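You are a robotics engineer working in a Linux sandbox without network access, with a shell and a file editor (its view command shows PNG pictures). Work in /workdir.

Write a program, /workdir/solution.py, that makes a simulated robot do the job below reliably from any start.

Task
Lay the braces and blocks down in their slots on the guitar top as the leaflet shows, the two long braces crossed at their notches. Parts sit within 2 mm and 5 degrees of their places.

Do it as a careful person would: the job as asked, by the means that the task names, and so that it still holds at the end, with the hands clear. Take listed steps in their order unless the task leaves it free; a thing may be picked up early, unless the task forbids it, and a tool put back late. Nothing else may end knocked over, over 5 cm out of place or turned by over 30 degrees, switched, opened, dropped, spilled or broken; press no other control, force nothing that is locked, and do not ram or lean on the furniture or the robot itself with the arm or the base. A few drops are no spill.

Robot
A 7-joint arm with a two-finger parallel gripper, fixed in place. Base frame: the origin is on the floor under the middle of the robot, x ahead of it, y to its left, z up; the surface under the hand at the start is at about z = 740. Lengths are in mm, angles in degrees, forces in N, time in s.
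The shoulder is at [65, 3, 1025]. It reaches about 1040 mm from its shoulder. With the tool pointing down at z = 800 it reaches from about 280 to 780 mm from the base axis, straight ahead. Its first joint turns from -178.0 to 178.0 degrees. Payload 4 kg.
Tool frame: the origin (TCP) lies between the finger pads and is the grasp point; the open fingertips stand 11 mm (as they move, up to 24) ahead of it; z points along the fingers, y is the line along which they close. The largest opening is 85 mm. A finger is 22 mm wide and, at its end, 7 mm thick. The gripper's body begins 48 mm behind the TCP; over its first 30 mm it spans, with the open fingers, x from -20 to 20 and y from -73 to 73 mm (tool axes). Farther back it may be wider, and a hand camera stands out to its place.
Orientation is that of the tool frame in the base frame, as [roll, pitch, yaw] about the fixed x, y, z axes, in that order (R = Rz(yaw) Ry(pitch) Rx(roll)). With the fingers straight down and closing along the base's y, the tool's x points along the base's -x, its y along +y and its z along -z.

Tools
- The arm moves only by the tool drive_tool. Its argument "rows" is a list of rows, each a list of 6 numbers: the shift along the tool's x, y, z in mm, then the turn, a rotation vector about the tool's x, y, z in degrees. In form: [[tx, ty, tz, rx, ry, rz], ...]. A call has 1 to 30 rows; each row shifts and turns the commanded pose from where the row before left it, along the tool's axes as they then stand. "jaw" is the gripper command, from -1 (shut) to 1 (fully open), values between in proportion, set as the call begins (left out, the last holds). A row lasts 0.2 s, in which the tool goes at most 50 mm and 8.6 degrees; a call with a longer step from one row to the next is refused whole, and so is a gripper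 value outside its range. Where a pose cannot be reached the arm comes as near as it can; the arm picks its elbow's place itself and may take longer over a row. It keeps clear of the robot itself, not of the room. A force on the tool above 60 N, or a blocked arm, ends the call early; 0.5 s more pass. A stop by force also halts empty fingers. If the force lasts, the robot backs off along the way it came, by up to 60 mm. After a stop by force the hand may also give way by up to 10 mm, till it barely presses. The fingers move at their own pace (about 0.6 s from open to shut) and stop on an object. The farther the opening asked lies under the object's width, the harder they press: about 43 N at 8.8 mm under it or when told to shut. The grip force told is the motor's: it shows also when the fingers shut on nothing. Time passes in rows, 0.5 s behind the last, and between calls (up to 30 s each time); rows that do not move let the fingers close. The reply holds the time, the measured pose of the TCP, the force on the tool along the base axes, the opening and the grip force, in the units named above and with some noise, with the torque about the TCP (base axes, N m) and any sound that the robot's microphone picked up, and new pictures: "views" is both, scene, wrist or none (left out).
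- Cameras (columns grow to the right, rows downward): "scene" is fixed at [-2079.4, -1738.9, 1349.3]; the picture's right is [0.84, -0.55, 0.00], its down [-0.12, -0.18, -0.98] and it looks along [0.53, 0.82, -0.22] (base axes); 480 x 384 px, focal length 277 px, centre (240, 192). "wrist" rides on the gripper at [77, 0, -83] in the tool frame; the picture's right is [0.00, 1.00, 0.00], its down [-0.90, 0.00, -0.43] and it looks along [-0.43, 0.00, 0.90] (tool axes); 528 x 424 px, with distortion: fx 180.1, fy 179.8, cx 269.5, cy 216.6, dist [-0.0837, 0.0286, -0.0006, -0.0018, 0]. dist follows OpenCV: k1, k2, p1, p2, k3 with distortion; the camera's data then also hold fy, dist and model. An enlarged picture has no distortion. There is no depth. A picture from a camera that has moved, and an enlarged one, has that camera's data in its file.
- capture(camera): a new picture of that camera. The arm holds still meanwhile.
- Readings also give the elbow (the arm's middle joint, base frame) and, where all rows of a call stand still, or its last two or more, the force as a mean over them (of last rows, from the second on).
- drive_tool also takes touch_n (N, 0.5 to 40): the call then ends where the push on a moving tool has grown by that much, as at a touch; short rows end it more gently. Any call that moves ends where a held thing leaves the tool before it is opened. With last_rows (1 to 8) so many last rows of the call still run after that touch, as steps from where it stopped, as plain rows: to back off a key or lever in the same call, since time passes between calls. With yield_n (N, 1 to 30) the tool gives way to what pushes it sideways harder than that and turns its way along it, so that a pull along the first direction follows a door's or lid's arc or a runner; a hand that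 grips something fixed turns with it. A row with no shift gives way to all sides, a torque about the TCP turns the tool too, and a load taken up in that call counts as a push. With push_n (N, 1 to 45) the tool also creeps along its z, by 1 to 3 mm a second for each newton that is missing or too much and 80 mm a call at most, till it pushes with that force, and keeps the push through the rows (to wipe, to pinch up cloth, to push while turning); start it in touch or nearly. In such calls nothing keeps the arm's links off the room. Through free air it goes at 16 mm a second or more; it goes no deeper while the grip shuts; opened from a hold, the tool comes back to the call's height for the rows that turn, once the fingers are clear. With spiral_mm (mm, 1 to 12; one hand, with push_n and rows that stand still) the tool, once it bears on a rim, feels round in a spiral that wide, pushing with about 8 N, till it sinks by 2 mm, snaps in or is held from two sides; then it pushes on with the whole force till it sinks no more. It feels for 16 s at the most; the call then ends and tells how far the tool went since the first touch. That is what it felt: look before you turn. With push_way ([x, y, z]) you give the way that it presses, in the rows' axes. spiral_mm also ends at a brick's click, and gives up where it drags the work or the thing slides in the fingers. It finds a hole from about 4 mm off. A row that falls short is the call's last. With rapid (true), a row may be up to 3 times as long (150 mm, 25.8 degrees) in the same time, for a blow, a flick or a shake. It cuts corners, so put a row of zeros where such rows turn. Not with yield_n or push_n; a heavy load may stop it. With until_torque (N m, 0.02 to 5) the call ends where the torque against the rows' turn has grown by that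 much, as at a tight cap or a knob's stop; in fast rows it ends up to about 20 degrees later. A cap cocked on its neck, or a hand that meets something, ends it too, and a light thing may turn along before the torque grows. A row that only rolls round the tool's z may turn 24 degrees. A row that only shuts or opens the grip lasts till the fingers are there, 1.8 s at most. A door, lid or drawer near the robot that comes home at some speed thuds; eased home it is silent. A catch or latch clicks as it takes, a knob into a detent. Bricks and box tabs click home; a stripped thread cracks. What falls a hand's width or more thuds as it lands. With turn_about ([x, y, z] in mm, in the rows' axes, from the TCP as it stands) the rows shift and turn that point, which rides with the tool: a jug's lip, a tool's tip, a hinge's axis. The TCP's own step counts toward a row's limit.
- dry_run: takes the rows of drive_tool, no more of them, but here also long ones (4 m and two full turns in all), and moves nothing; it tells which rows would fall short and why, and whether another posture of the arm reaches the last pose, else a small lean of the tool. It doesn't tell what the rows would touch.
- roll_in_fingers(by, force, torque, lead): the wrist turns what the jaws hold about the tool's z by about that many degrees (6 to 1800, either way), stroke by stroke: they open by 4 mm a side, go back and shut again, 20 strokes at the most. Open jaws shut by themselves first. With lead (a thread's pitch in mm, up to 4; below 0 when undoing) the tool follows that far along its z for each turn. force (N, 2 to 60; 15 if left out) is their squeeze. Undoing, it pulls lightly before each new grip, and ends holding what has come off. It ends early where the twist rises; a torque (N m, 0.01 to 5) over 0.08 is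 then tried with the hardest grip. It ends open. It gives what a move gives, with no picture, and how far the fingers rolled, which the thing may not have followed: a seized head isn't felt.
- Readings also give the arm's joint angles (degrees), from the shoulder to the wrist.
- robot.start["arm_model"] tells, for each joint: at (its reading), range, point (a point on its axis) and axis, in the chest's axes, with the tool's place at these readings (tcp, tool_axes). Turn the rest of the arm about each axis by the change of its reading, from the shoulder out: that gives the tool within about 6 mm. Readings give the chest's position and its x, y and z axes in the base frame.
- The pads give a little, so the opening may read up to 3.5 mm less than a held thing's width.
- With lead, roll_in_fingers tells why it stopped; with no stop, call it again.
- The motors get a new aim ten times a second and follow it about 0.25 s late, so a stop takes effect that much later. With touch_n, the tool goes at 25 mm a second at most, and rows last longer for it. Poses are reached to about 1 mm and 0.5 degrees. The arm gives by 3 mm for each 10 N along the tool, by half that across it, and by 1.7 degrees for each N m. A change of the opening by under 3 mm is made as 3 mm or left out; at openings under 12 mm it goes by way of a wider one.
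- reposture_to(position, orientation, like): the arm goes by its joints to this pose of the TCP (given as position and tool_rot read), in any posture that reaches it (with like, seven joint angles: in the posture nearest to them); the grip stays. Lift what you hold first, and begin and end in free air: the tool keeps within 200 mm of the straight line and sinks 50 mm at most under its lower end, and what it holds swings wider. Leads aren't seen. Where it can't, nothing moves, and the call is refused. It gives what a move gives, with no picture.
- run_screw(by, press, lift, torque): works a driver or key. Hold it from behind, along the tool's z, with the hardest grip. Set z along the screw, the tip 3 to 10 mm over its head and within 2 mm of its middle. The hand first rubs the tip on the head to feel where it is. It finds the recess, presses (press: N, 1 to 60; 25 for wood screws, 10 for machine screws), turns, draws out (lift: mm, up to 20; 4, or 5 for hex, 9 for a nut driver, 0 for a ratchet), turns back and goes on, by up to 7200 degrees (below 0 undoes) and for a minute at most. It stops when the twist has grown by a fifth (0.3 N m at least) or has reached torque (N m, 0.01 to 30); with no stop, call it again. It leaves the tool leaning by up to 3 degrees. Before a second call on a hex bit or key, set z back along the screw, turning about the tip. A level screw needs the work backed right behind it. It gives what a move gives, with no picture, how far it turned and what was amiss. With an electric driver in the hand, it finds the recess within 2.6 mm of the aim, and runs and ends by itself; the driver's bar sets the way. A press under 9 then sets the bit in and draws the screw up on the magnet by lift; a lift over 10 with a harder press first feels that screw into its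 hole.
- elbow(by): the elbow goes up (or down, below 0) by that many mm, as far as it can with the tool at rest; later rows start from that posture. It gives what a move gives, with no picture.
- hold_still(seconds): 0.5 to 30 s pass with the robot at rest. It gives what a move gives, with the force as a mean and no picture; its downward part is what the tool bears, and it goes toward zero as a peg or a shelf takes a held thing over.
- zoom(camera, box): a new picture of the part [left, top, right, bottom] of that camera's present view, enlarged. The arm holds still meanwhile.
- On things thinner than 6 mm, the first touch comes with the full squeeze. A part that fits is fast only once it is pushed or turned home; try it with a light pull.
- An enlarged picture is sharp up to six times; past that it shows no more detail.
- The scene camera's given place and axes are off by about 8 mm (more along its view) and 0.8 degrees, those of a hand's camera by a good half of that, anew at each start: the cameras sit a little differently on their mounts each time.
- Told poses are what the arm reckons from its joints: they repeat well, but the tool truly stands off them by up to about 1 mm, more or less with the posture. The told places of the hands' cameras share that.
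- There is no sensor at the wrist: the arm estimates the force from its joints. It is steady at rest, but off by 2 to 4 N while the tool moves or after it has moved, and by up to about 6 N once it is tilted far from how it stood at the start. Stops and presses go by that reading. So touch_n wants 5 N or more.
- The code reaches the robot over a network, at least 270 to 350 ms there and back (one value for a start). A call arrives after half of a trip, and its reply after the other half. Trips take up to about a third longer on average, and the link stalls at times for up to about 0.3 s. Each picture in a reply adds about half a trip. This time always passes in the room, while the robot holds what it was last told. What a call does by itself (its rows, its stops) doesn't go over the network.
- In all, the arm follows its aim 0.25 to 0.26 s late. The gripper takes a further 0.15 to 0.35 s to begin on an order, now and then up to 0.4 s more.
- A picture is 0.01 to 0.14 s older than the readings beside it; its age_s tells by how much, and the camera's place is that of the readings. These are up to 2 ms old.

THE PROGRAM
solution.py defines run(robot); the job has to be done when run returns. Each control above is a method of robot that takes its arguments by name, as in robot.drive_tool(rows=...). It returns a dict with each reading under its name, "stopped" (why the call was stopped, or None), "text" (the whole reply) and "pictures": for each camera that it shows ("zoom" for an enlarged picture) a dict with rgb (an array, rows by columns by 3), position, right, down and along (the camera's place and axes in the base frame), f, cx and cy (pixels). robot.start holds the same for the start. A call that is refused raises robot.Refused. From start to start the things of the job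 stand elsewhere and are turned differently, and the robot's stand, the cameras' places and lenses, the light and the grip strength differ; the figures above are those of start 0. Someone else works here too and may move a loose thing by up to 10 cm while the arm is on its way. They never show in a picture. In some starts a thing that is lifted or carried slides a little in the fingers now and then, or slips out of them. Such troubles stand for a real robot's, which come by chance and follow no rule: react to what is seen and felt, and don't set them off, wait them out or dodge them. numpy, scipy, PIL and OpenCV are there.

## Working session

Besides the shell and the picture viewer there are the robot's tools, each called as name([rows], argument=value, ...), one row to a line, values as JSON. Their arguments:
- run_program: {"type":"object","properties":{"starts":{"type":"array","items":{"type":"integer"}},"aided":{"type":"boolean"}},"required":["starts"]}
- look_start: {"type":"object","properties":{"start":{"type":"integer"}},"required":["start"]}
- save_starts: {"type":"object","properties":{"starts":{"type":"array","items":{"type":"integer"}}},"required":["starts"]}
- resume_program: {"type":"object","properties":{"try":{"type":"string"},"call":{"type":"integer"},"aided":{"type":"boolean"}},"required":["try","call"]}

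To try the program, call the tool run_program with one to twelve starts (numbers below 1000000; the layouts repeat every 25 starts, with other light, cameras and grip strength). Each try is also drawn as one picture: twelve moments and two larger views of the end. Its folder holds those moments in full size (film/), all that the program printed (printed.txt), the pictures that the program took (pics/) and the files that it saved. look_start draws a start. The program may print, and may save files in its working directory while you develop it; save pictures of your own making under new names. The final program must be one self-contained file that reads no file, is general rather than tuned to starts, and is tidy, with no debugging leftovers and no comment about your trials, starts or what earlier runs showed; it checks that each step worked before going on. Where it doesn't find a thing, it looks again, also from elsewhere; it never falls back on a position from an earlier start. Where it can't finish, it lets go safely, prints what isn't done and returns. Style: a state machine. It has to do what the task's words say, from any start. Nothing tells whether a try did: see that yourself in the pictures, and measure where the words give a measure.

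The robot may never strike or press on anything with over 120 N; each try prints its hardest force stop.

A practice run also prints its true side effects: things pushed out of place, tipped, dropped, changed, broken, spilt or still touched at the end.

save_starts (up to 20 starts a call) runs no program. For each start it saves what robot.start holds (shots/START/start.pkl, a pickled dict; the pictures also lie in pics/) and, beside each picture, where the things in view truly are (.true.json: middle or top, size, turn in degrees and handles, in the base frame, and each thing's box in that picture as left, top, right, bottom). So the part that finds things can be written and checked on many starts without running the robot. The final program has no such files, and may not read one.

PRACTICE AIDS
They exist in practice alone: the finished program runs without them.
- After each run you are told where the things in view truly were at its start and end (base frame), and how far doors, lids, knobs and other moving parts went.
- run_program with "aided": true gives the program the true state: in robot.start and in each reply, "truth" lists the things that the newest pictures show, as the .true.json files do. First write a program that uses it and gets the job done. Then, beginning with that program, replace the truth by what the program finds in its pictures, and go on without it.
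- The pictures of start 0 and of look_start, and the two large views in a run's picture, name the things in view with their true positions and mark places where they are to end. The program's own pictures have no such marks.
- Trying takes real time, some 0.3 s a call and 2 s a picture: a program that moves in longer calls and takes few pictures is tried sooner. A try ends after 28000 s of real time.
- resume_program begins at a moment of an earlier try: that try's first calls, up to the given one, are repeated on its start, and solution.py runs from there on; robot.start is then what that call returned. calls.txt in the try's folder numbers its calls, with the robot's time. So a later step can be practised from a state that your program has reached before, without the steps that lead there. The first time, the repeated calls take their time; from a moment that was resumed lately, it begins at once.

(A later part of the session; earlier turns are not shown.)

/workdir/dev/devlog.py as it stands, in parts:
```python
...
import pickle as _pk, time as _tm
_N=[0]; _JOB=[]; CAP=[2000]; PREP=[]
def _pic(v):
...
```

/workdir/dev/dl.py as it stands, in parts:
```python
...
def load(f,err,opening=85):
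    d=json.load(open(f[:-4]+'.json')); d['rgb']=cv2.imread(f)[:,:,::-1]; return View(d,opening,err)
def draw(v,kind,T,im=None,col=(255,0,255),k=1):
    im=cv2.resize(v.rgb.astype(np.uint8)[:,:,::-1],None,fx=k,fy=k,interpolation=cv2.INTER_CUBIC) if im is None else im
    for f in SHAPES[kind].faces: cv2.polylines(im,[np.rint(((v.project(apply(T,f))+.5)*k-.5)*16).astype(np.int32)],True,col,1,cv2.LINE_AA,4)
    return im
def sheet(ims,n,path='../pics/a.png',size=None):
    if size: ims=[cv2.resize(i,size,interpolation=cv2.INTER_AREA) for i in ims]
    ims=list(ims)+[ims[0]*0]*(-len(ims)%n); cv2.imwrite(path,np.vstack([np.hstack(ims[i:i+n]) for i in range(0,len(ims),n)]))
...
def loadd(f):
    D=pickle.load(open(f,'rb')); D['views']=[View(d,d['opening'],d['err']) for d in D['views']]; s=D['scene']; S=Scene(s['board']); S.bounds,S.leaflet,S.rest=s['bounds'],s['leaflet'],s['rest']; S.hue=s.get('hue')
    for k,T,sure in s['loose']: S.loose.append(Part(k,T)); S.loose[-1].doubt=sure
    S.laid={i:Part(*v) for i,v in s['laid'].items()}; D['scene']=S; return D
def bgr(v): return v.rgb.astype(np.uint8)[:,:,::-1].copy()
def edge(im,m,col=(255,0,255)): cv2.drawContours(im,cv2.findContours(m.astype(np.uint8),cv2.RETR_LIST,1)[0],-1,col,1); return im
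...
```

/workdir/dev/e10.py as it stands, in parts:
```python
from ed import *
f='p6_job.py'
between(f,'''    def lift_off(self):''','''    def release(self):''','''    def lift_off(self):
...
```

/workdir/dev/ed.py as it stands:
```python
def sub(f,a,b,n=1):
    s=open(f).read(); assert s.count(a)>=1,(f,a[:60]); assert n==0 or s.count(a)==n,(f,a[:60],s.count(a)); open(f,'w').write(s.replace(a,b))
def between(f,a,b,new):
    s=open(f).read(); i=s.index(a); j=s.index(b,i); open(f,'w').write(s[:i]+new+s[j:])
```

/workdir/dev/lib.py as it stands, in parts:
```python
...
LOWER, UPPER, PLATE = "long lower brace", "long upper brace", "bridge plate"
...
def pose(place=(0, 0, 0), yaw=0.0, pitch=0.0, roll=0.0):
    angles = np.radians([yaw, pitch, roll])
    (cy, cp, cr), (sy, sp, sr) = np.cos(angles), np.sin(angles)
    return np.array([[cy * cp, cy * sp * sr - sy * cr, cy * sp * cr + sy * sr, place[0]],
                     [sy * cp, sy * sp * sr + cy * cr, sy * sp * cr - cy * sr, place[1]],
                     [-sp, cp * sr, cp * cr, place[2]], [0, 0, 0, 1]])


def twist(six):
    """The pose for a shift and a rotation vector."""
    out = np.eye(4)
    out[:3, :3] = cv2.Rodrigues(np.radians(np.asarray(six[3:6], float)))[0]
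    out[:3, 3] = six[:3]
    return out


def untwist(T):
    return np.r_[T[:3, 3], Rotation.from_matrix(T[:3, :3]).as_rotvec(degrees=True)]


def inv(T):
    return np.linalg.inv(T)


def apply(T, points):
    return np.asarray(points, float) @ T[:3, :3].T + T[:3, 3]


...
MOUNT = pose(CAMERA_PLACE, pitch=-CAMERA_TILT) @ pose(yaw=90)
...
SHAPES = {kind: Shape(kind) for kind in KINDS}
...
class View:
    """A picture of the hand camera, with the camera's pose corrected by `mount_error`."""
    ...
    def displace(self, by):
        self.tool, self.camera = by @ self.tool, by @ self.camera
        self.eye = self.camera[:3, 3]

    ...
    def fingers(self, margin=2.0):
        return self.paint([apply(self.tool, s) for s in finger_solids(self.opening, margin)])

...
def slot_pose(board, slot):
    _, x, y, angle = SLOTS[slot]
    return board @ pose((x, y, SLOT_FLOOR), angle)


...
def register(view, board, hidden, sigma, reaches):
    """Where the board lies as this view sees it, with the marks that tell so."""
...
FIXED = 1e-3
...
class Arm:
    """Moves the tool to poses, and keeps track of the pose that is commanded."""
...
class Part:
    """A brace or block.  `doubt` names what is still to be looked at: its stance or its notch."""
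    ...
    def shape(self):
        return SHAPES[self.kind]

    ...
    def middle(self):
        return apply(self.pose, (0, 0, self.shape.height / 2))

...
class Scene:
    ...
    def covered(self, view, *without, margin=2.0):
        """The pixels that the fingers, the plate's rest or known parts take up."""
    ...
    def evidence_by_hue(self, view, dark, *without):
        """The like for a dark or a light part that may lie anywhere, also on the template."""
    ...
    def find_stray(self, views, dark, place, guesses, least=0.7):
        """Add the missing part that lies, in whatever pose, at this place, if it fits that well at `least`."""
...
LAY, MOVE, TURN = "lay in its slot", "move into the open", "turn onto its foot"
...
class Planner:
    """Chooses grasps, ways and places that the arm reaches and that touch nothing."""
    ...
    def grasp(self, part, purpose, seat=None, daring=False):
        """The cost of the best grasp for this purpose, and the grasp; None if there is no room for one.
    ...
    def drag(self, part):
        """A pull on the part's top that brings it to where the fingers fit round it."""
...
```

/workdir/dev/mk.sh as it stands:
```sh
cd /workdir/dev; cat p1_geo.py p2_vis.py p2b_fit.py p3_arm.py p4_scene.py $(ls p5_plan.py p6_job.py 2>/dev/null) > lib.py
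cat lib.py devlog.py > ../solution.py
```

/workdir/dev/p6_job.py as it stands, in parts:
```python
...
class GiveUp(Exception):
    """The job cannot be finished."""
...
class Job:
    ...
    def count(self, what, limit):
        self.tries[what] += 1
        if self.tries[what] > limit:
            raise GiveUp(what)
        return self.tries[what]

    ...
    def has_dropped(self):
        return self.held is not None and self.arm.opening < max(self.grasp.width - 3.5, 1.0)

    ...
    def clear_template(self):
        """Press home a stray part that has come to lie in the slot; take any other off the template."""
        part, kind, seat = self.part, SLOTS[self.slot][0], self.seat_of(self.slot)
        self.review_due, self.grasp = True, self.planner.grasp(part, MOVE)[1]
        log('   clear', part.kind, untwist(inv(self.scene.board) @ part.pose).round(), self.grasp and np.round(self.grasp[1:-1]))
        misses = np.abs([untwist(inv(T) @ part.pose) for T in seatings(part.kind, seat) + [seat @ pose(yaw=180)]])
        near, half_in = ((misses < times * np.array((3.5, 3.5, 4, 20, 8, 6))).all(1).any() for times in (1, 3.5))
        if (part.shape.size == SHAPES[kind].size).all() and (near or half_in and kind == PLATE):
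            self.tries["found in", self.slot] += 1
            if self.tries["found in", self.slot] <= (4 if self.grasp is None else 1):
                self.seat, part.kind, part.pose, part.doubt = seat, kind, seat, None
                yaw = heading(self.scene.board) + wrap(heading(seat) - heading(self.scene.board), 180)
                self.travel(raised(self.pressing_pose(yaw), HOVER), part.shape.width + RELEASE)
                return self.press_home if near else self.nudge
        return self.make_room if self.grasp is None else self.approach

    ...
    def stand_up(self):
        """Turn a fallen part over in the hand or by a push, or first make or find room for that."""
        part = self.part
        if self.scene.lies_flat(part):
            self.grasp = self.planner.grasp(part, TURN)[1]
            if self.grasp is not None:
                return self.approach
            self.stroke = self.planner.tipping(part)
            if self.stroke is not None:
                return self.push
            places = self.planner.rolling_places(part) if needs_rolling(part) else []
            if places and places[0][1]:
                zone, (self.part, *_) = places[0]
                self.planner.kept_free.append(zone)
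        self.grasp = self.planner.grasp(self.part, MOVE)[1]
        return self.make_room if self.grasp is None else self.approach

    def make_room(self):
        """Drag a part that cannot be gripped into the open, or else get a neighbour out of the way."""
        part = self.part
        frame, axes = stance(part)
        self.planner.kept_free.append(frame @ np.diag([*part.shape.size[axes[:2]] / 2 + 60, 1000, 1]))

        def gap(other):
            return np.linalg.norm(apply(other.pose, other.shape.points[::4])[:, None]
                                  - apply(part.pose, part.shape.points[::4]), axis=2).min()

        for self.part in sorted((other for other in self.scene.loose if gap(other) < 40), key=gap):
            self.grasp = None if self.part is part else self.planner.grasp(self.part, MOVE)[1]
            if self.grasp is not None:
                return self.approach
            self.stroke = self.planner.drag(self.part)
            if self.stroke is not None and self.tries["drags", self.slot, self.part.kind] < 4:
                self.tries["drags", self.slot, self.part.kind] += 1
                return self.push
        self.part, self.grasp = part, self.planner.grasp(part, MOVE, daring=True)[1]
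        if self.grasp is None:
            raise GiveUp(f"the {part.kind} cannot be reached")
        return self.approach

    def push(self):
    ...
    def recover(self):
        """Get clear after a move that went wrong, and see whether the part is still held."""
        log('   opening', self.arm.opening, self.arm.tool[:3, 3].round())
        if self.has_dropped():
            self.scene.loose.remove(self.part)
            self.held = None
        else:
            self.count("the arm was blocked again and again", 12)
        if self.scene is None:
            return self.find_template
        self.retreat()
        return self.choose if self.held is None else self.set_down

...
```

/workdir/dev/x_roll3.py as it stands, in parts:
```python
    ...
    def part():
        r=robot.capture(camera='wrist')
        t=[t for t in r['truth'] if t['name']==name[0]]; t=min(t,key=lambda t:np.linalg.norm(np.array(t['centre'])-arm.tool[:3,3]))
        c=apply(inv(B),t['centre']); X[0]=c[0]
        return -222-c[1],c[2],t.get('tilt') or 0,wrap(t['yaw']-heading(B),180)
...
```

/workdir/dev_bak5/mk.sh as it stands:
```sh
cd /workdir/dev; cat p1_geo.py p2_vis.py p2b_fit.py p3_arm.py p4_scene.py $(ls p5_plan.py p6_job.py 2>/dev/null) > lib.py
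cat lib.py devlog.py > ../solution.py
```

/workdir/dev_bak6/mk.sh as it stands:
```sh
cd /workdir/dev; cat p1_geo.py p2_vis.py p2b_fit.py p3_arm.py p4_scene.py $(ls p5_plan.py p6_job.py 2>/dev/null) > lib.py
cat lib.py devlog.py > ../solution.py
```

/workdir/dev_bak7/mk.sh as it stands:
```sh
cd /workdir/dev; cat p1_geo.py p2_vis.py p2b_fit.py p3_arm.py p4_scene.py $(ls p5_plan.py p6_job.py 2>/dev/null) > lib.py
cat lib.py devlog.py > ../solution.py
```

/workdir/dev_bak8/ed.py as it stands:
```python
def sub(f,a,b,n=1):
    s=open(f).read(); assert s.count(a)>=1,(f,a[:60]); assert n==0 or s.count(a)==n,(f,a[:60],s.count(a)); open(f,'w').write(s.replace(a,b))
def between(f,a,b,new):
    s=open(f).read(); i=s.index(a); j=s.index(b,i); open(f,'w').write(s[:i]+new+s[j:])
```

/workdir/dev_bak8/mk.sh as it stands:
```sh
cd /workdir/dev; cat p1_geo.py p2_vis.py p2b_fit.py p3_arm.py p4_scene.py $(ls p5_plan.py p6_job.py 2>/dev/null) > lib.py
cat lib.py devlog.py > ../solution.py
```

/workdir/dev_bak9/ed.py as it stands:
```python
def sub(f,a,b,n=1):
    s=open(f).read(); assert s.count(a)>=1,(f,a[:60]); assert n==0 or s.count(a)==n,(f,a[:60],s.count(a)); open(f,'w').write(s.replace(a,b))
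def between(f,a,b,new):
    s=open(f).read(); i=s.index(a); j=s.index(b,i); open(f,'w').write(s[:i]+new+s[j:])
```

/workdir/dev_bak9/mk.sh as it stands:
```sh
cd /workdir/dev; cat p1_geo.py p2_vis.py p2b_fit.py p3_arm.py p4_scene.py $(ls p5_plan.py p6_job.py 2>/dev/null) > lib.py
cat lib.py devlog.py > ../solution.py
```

```bash
cd /workdir/dev; cat > t82.py <<'E'
from dl import *
import sys
R='../runs/061_start70/pics/'
D=loadd('../runs/062_start70/d001.pkl'); S=D['scene']
err=np.array([-1.16,-2.12,2.22,-0.22,-0.31,-0.1])
st=json.load(open(R+'000_wrist.json')); print(st.keys())
def ld(n,opening):
    d=json.load(open(R+f'{n:03d}_zoom.json')); d['rgb']=cv2.imread(R+f'{n:03d}_zoom.png')[:,:,::-1]
    d['position']=np.array(d['position'])-AH*np.array(d['along']); return View(d,opening,err)
# camera_ahead from the dumped first survey picture and the raw one of the same run
raw=json.load(open(sorted(glob.glob('../runs/062_start70/pics/*_zoom.json'))[6]))
AH=float((np.array(raw['position'])-(D['views'][0].tool@MOUNT)[:3,3])@np.array(raw['along'])); print(AH)
N=[int(f[-13:-10]) if False else int(f.split('/')[-1][:3]) for f in sorted(glob.glob(R+'*_zoom.png'))]; print(N)
def fix(v):
    b,m=register(v,S.board,S.covered(v),(1.5,1.5,FIXED,FIXED,FIXED,.15),(2.5,1.5,1))
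    if len(m[0])>15: v.displace(inv(b@inv(S.board)))
    return v
S.loose=[p for p in S.loose if p.kind!='flat strip']
for p in S.loose:
    if p.kind=='short brace': print(p.middle.round())
A=[fix(ld(n,12)) for n in N[-8:-4]]; B=[fix(ld(n,12)) for n in N[-4:]]
pickle.dump((S,A,B),open('/tmp/t82.pkl','wb'))
sheet([bgr(v) for v in A+B],4,size=(396,318))
E
python3 t82.py
```

```text
dict_keys(['position', 'right', 'down', 'along', 'f', 'cx', 'cy', 'fy', 'dist', 'model', 'age_s'])
-0.14439944595850962
[4, 6, 9, 11, 14, 16, 24, 27, 30, 32, 35, 37, 40, 42, 45, 61, 76, 83, 86, 97, 100, 102, 104, 106, 109, 111, 114, 116, 119, 121, 123, 126, 128, 131, 133, 135, 138, 140, 142, 144]
[604. 510. 745.]
[ 584. -179.  745.]
[682. 474. 745.]
[ 656. -230.  745.]
[ 442. -178.  745.]
[465. 518. 745.]
```

View /workdir/pics/a.png

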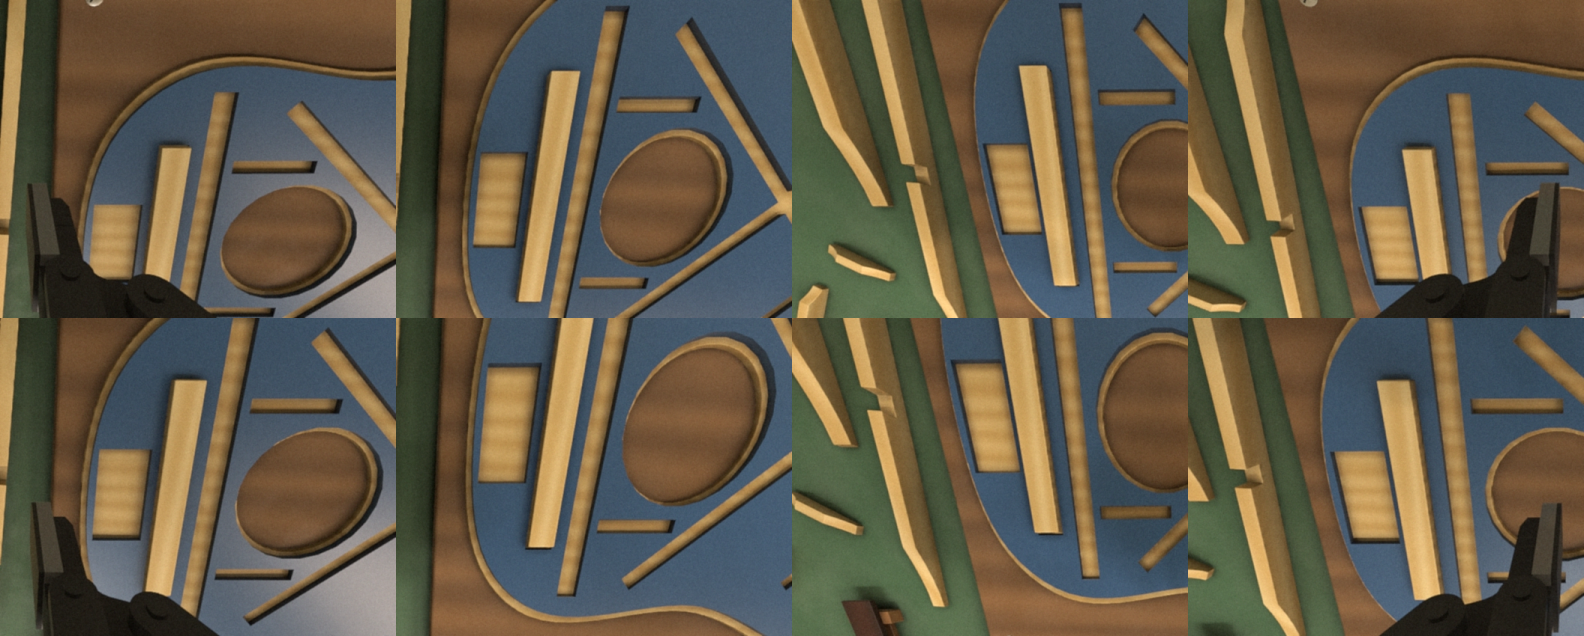

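```bash
cd /workdir/dev; cat > t83.py <<'E'
from dl import *
import lib
S,A,B=pickle.load(open('/tmp/t82.pkl','rb'))
for p in S.loose:
    if p.kind=='short brace' and abs(p.middle[0]-604)<3: p.pose=pose((504,465,p.pose[2,3]),60)
seat=slot_pose(S.board,0)
ims=[]
for V,place in ((A,apply(seat,(55,0,6))),(B,apply(seat,(0,0,4)))):
    g=[('flat strip',T) for T in [seat]+[seat@pose((0,0,3),roll=r) for r in (50,-50)]]
    k=len(S.loose); S.find_stray(V,False,place,g)
    for p in S.loose[k:]: print(p.kind,untwist(inv(seat)@p.pose).round(1),p.doubt)
    ev=None
    T=S.loose[k].pose; del S.loose[k:]
    for v in V:
        e=S.evidence_by_hue(v,False); im=draw(v,'flat strip',T); im[e[1]]=im[e[1]]//2+np.array((100,0,0),np.uint8); edge(im,e[2],(0,255,0)); ims.append(im)
sheet(ims,4,size=(396,318))
E
python3 t83.py
```

```text
   strays [('flat ', 1586, 0.82), ('flat ', 1685, 0.84), ('flat ', 1668, 0.84), ('flat ', 1508, 0.82), ('flat ', 1603, 0.82), ('flat ', 1603, 0.82), ('flat ', 457, 0.41), ('flat ', 454, 0.41)]
flat strip [ 0.3  0.1  0.3 -4.8  0.   0. ] stance
   strays [('flat ', 2802, 0.98), ('flat ', 2815, 0.98), ('flat ', 2337, 0.98), ('flat ', 2363, 0.98), ('flat ', 2345, 0.98), ('flat ', 2336, 0.98), ('flat ', 477, 0.41), ('flat ', 480, 0.41)]
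flat strip [  0.7  -1.2   3.  -31.    0.1   0.1] None
```

View /workdir/pics/a.png

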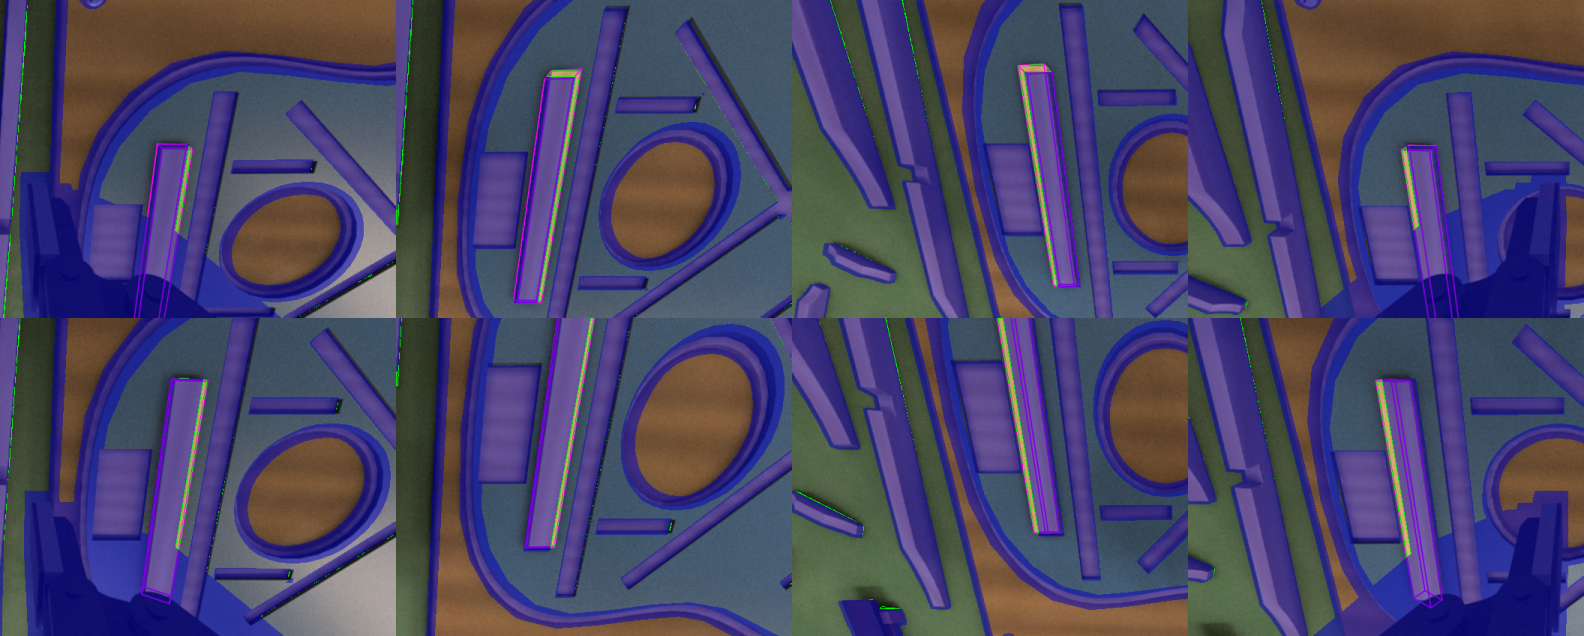

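```bash
cd /workdir/dev; grep -l "Planner(" t*.py | tail -3; cat res.py; cat > t84.py <<'E'
from dl import *
import lib
S,A,B=pickle.load(open('/tmp/t82.pkl','rb'))
st=pickle.load(open('../shots/20/start.pkl','rb'))
class R: start=st
arm=Arm(R); P=Planner(arm,S); seat=slot_pose(S.board,0)
for six in ([0.7,-1.2,3,-31,.1,.1],[0.7,1.2,3,31,.1,.1],[0.3,.1,.3,-4.8,0,0],[0,0,0,0,0,0],[0.7,-1.2,1,-22,.1,.1],[0.7,-2.2,4,-45,.1,.1]):
    p=Part('flat strip',seat@twist(six)); S.loose.append(p)
    c,g=P.grasp(p,MOVE); print(six,c,g and np.round(g[1:-1],1), P.drag(p) is not None); S.loose.pop()
E
python3 t84.py
```

```text
t38.py
t47.py
t48.py
"""res.py RUN DUMP TIME [extra]: solution.py that goes on from this dump's scene; prints the call to resume at."""
import sys,pickle,re,os,numpy as np
run,n,t=sys.argv[1],int(sys.argv[2]),float(sys.argv[3])
os.system('sh mk.sh')
D=pickle.load(open(f'../runs/{run}/d{n:03d}.pkl','rb')); s=D['scene']; err=pickle.load(open(f'../runs/{run}/d001.pkl','rb'))['views'][0]['err']
open('../solution.py','a').write(f'''
def _prep(J):
    s=_pk.loads({pickle.dumps(s)!r}); S=Scene(s['board']); S.bounds,S.leaflet,S.rest,S.hue=s['bounds'],s['leaflet'],s['rest'],s['hue']
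    S.loose=[Part(*p) for p in s['loose']]; S.laid={{i:Part(*v) for i,v in s['laid'].items()}}
    J.scene=S; J.arm.mount_error=np.array({err.tolist()}); J.planner=Planner(J.arm,S); J.find_template=J.choose
    J.tries["parts were not found where they had been seen"]=1
    if 'wrist' not in J.robot.start.get('pictures',{{}}): J.robot.start['pictures']=J.robot.capture(camera='wrist')['pictures']
PREP.append(_prep)
'''+sys.stdin.read())
L=[l for l in open(f'../runs/{run}/calls.txt')]
for l in L:
    m=re.findall(r'[\d.]+',l)
    if len(m)>1 and abs(float(m[1])-t)<0.3: print(l[:100].strip())
[0.7, -1.2, 3, -31, 0.1, 0.1] inf None True
[0.7, 1.2, 3, 31, 0.1, 0.1] inf None True
[0.3, 0.1, 0.3, -4.8, 0, 0] 8.67945858581023 [28.6 16.6  0.   0. ] True
[0, 0, 0, 0, 0, 0] 8.621534548007237 [28. 16.  0.  0.] True
[0.7, -1.2, 1, -22, 0.1, 0.1] inf None True
[0.7, -2.2, 4, -45, 0.1, 0.1] inf None True
```

```bash
cd /workdir/dev; python3 - <<'E'
from ed import *
sub('p6_job.py','''        """Press home a stray part that has come to lie in the slot; take any other off the template."""''',
'''        """Press home a stray part that has come to lie in the slot; take any other off the template.

        A part that seems half in the slot and offers no grip is pressed too: the touch tells how it lies."""''')
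sub('p6_job.py','''        if (part.shape.size == SHAPES[kind].size).all() and (near or half_in and kind == PLATE):''',
'''        if (part.shape.size == SHAPES[kind].size).all() and (near or half_in and (kind == PLATE or self.grasp is None)):''')
sub('p6_job.py','''                return self.press_home if near else self.nudge''','''                return self.nudge if kind == PLATE and not near else self.press_home''')
sub('p6_job.py','''        if self.grasp is None:
            raise GiveUp(f"the {part.kind} cannot be reached")
        return self.approach
''','''        if self.grasp is not None:
            return self.approach
        self.count(f"the {part.kind} cannot be reached", 4)
        part.doubt = "stance"
        return self.choose
''')
sub('p6_job.py','''        if self.has_dropped():
            self.scene.loose.remove(self.part)''','''        if self.has_dropped():
            print(f"The {self.part.kind} has slipped out of the fingers.")
            self.scene.loose.remove(self.part)''')
E
grep -n "half_in" p6_job.py; grep -c . ../runs/061_start*/calls.txt; for s in 51 61 62 64 65 66 67 68 69 71 72; do echo $s $(grep reposture ../runs/061_start$s/calls.txt | awk '{print $2}'); done
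```

```text
626:        near, half_in = ((misses < times * np.array((3.5, 3.5, 4, 20, 8, 6))).all(1).any() for times in (1, 3.5))
627:        if (part.shape.size == SHAPES[kind].size).all() and (near or half_in and (kind == PLATE or self.grasp is None)):
../runs/061_start51/calls.txt:596
../runs/061_start61/calls.txt:463
../runs/061_start62/calls.txt:767
../runs/061_start64/calls.txt:608
../runs/061_start65/calls.txt:501
../runs/061_start66/calls.txt:528
../runs/061_start67/calls.txt:929
../runs/061_start68/calls.txt:500
../runs/061_start69/calls.txt:486
../runs/061_start70/calls.txt:119
../runs/061_start71/calls.txt:653
../runs/061_start72/calls.txt:539
51 9.7
61 8.6
62 9.0 577.4
64 9.5 631.9
65 7.8
66 8.8 157.0
67 10.2 145.6 583.8 780.2 951.9 1217.4 1619.6
68 10.4
69 9.5
71 10.2
72 9.7 709.8
```

```bash
cd /workdir/dev; python3 - <<'E'
from ed import *
sub('p6_job.py','''        if (part.shape.size == SHAPES[kind].size).all() and (near or half_in and (kind == PLATE or self.grasp is None)):''',
'''        half_in &= kind == PLATE or self.grasp is None
        if (part.shape.size == SHAPES[kind].size).all() and (near or half_in):''')
E
sed -i 's/CAP=\[2000\]/CAP=[2600]/' devlog.py; sh mk.sh; python3 res.py 062_start70 1 167.2 <<'E'
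def _p2(J):
    S=J.scene; S.loose=[p for p in S.loose if p.kind!='flat strip']
    for p in S.loose:
        if p.kind=='short brace' and abs(p.middle[0]-604)<3: p.pose=pose((504,465,p.pose[2,3]),60)
    CAP[0]=400
PREP.append(_p2)
E
```

```text
(no output)
```

resume_program(try="061_start70", call=74, aided=true)

```text
start 70: the program ran to its end; ended at 423 s after 132 calls; force stops 0; side effects: none; picture: runs/063_start70/film.png
truly, at the start (base frame, mm): long lower brace middle [580.0, 390.0, 748.0], turned -4.0 degrees; long upper brace middle [523.0, -115.0, 748.0], turned -2.0 degrees; tone bar middle [829.0, -156.0, 747.0], turned -54.0 degrees; tone bar middle [515.0, -328.0, 747.0], turned -169.0 degrees; short brace middle [443.0, -177.0, 745.0], turned 18.0 degrees; short brace middle [584.0, -178.0, 745.0], turned 23.0 degrees; short brace middle [657.0, -230.0, 745.0], turned 21.0 degrees; neck block middle [627.0, -380.0, 760.0], turned 29.0 degrees; tail block middle [590.0, -258.0, 760.0], turned -40.0 degrees; square cleat middle [499.0, -251.0, 743.0], turned -120.0 degrees
truly, at the end (base frame, mm): long lower brace middle [580.0, 390.0, 748.0], turned -4.0 degrees; long upper brace middle [523.0, -115.0, 748.0], turned -2.0 degrees; thick brace middle [641.0, 431.0, 749.0], turned -1.0 degrees; tone bar middle [829.0, -156.0, 747.0], turned -54.0 degrees; tone bar middle [515.0, -328.0, 747.0], turned -169.0 degrees; short brace middle [443.0, -177.0, 745.0], turned 18.0 degrees; short brace middle [465.0, 520.0, 745.0], turned -32.0 degrees; short brace middle [584.0, -178.0, 745.0], turned 23.0 degrees; short brace middle [504.0, 465.0, 745.0], turned 60.0 degrees; short brace middle [657.0, -230.0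, 745.0], turned 21.0 degrees; short brace middle [682.0, 475.0, 745.0], turned -26.0 degrees; flat strip middle [554.0, 294.0, 759.0], turned 0.0 degrees; neck block middle [627.0, -380.0, 760.0], turned 29.0 degrees; tail block middle [590.0, -258.0, 760.0], turned -40.0 degrees; bridge plate middle [393.0, 390.0, 742.0], turned -13.0 degrees; square cleat middle [491.0, -31.0, 758.0], turned -135.0 degrees
The bridge plate has slipped out of the fingers.
Not finished: time cap. Not laid: bridge plate, short brace, short brace, short brace, short brace, short brace, short brace, thick brace, tone bar, tone bar, long lower brace, long upper brace, tail block, neck block
```

```bash
cd /workdir/dev; grep -v ' at \[' ../runs/063_start70/log.txt | grep -v ' reg ' | cut -c1-230 | head -50
```

```text
 167.2 state choose 
 167.2 state survey 
 192.8 found 15 []  #1
 192.8 state choose 
 192.8 state search 
 217.2    seen  #2
 217.2    traces [(False, array([603., 296., 764.])), (False, array([501., 299., 762.])), (False, array([568., 295., 772.])), (False, array([553., 293., 754.])), (False, array([554., 293., 767.])), (False, array([553., 310., 744.]
 237.5    round [603. 296. 764.]  #3
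 237.5    strays [('flat ', 1565, 0.81), ('flat ', 1548, 0.81), ('flat ', 1549, 0.81), ('flat ', 1439, 0.81), ('flat ', 1530, 0.81), ('flat ', 1530, 0.81), ('flat ', 404, 0.4), ('flat ', 404, 0.4)] 
 237.5 state choose 
 237.5 state examine 
 251.3    round [553. 293. 759.]  #4
 251.3    strays [('flat ', 2632, 0.95), ('flat ', 2690, 0.99), ('flat ', 2550, 0.96), ('flat ', 2529, 0.95), ('flat ', 2529, 0.95), ('flat ', 2296, 0.99), ('flat ', 487, 0.42), ('flat ', 487, 0.42)] 
 251.3 state choose 
 251.3 state clear_template 
 251.3    clear flat strip [  1. 161.  18. -32.   0.   0.] None 
 259.7 state press_home 
 265.5    touch [ 0.83 -0.05 -0.37  0.    0.    0.  ] [-2.2, -1.5, 0.2] 
 267.4 state check 
 272.4    seen  #5
 272.4    check [ 0.45  0.38 -0.03] 1.0 wrong 116 945 slot 0 end -0.1 2 
 272.4 state choose 
 272.4 state review 
 295.4    seen  #6
 295.4    check [ 0.46  0.22 -0.17] 1.0 wrong 2 650 slot 0 end 0.9 5 
 295.4 state choose 
 295.4 state select 
 295.4 SLOT 1 square cleat cost 0.7 [29, 17, 0, 0] lay  [180.  -0.  -0.] 
 295.4 state approach 
 299.8    look [-0.5  -0.37  0.98] 0.99  #7
 307.1    down [-0.19  0.36  0.08 -0.    0.1   0.2 ] None 
 307.1 state grip 
 308.9    grip 16.8 43.8 [-1.3, 0.2, 0.2] 
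 308.9    inhand [ 0.09 -0.   -0.02] 0.87 16.8  #8 truth [-0.6 -1.  -1.4] 90 tilt 0
 308.9 state carry 
 313.0    inhand [0.16 0.   0.09] 0.62 16.8  #9 truth [-0.1 -0.5 -0.9] 90 tilt 0
 313.0 state rest_on_rim 
 318.2    touch [ 0.47  0.05  0.45 -0.2  -0.2   0.15] [-2.0, -2.7, 2.3] 
 318.2 state lower 
 321.3    sink 3.7 0 [ 0.33 -0.01 -1.8  -0.2  -0.2   0.15] [-2.0, -1.6, 0.1] 
 322.6    sink 2.8 0 [ 0.33 -0.29 -1.5  -0.1  -0.1   0.15] [-2.0, -1.4, 1.7] 
 322.6 state release 
 325.7 state press_home 
 331.5    touch [ 0.03  0.35 -0.55 -0.1  -0.1  -0.  ] [-1.9, -0.9, 0.1] 
 333.3 state check 
 338.5    seen  #10
 338.5    check [-0.22 -0.3   0.28] 0.84 wrong 769 5724 slot 1 end -1.0 2 
 338.5 state choose 
 338.5 state select 
 338.5 SLOT 2 bridge plate cost 2.9 [34, 22, 0, 0] lay  [-0.  0. -0.] 
```

```bash
cd /workdir/dev; sh mk.sh
```

```text
(no output)
```

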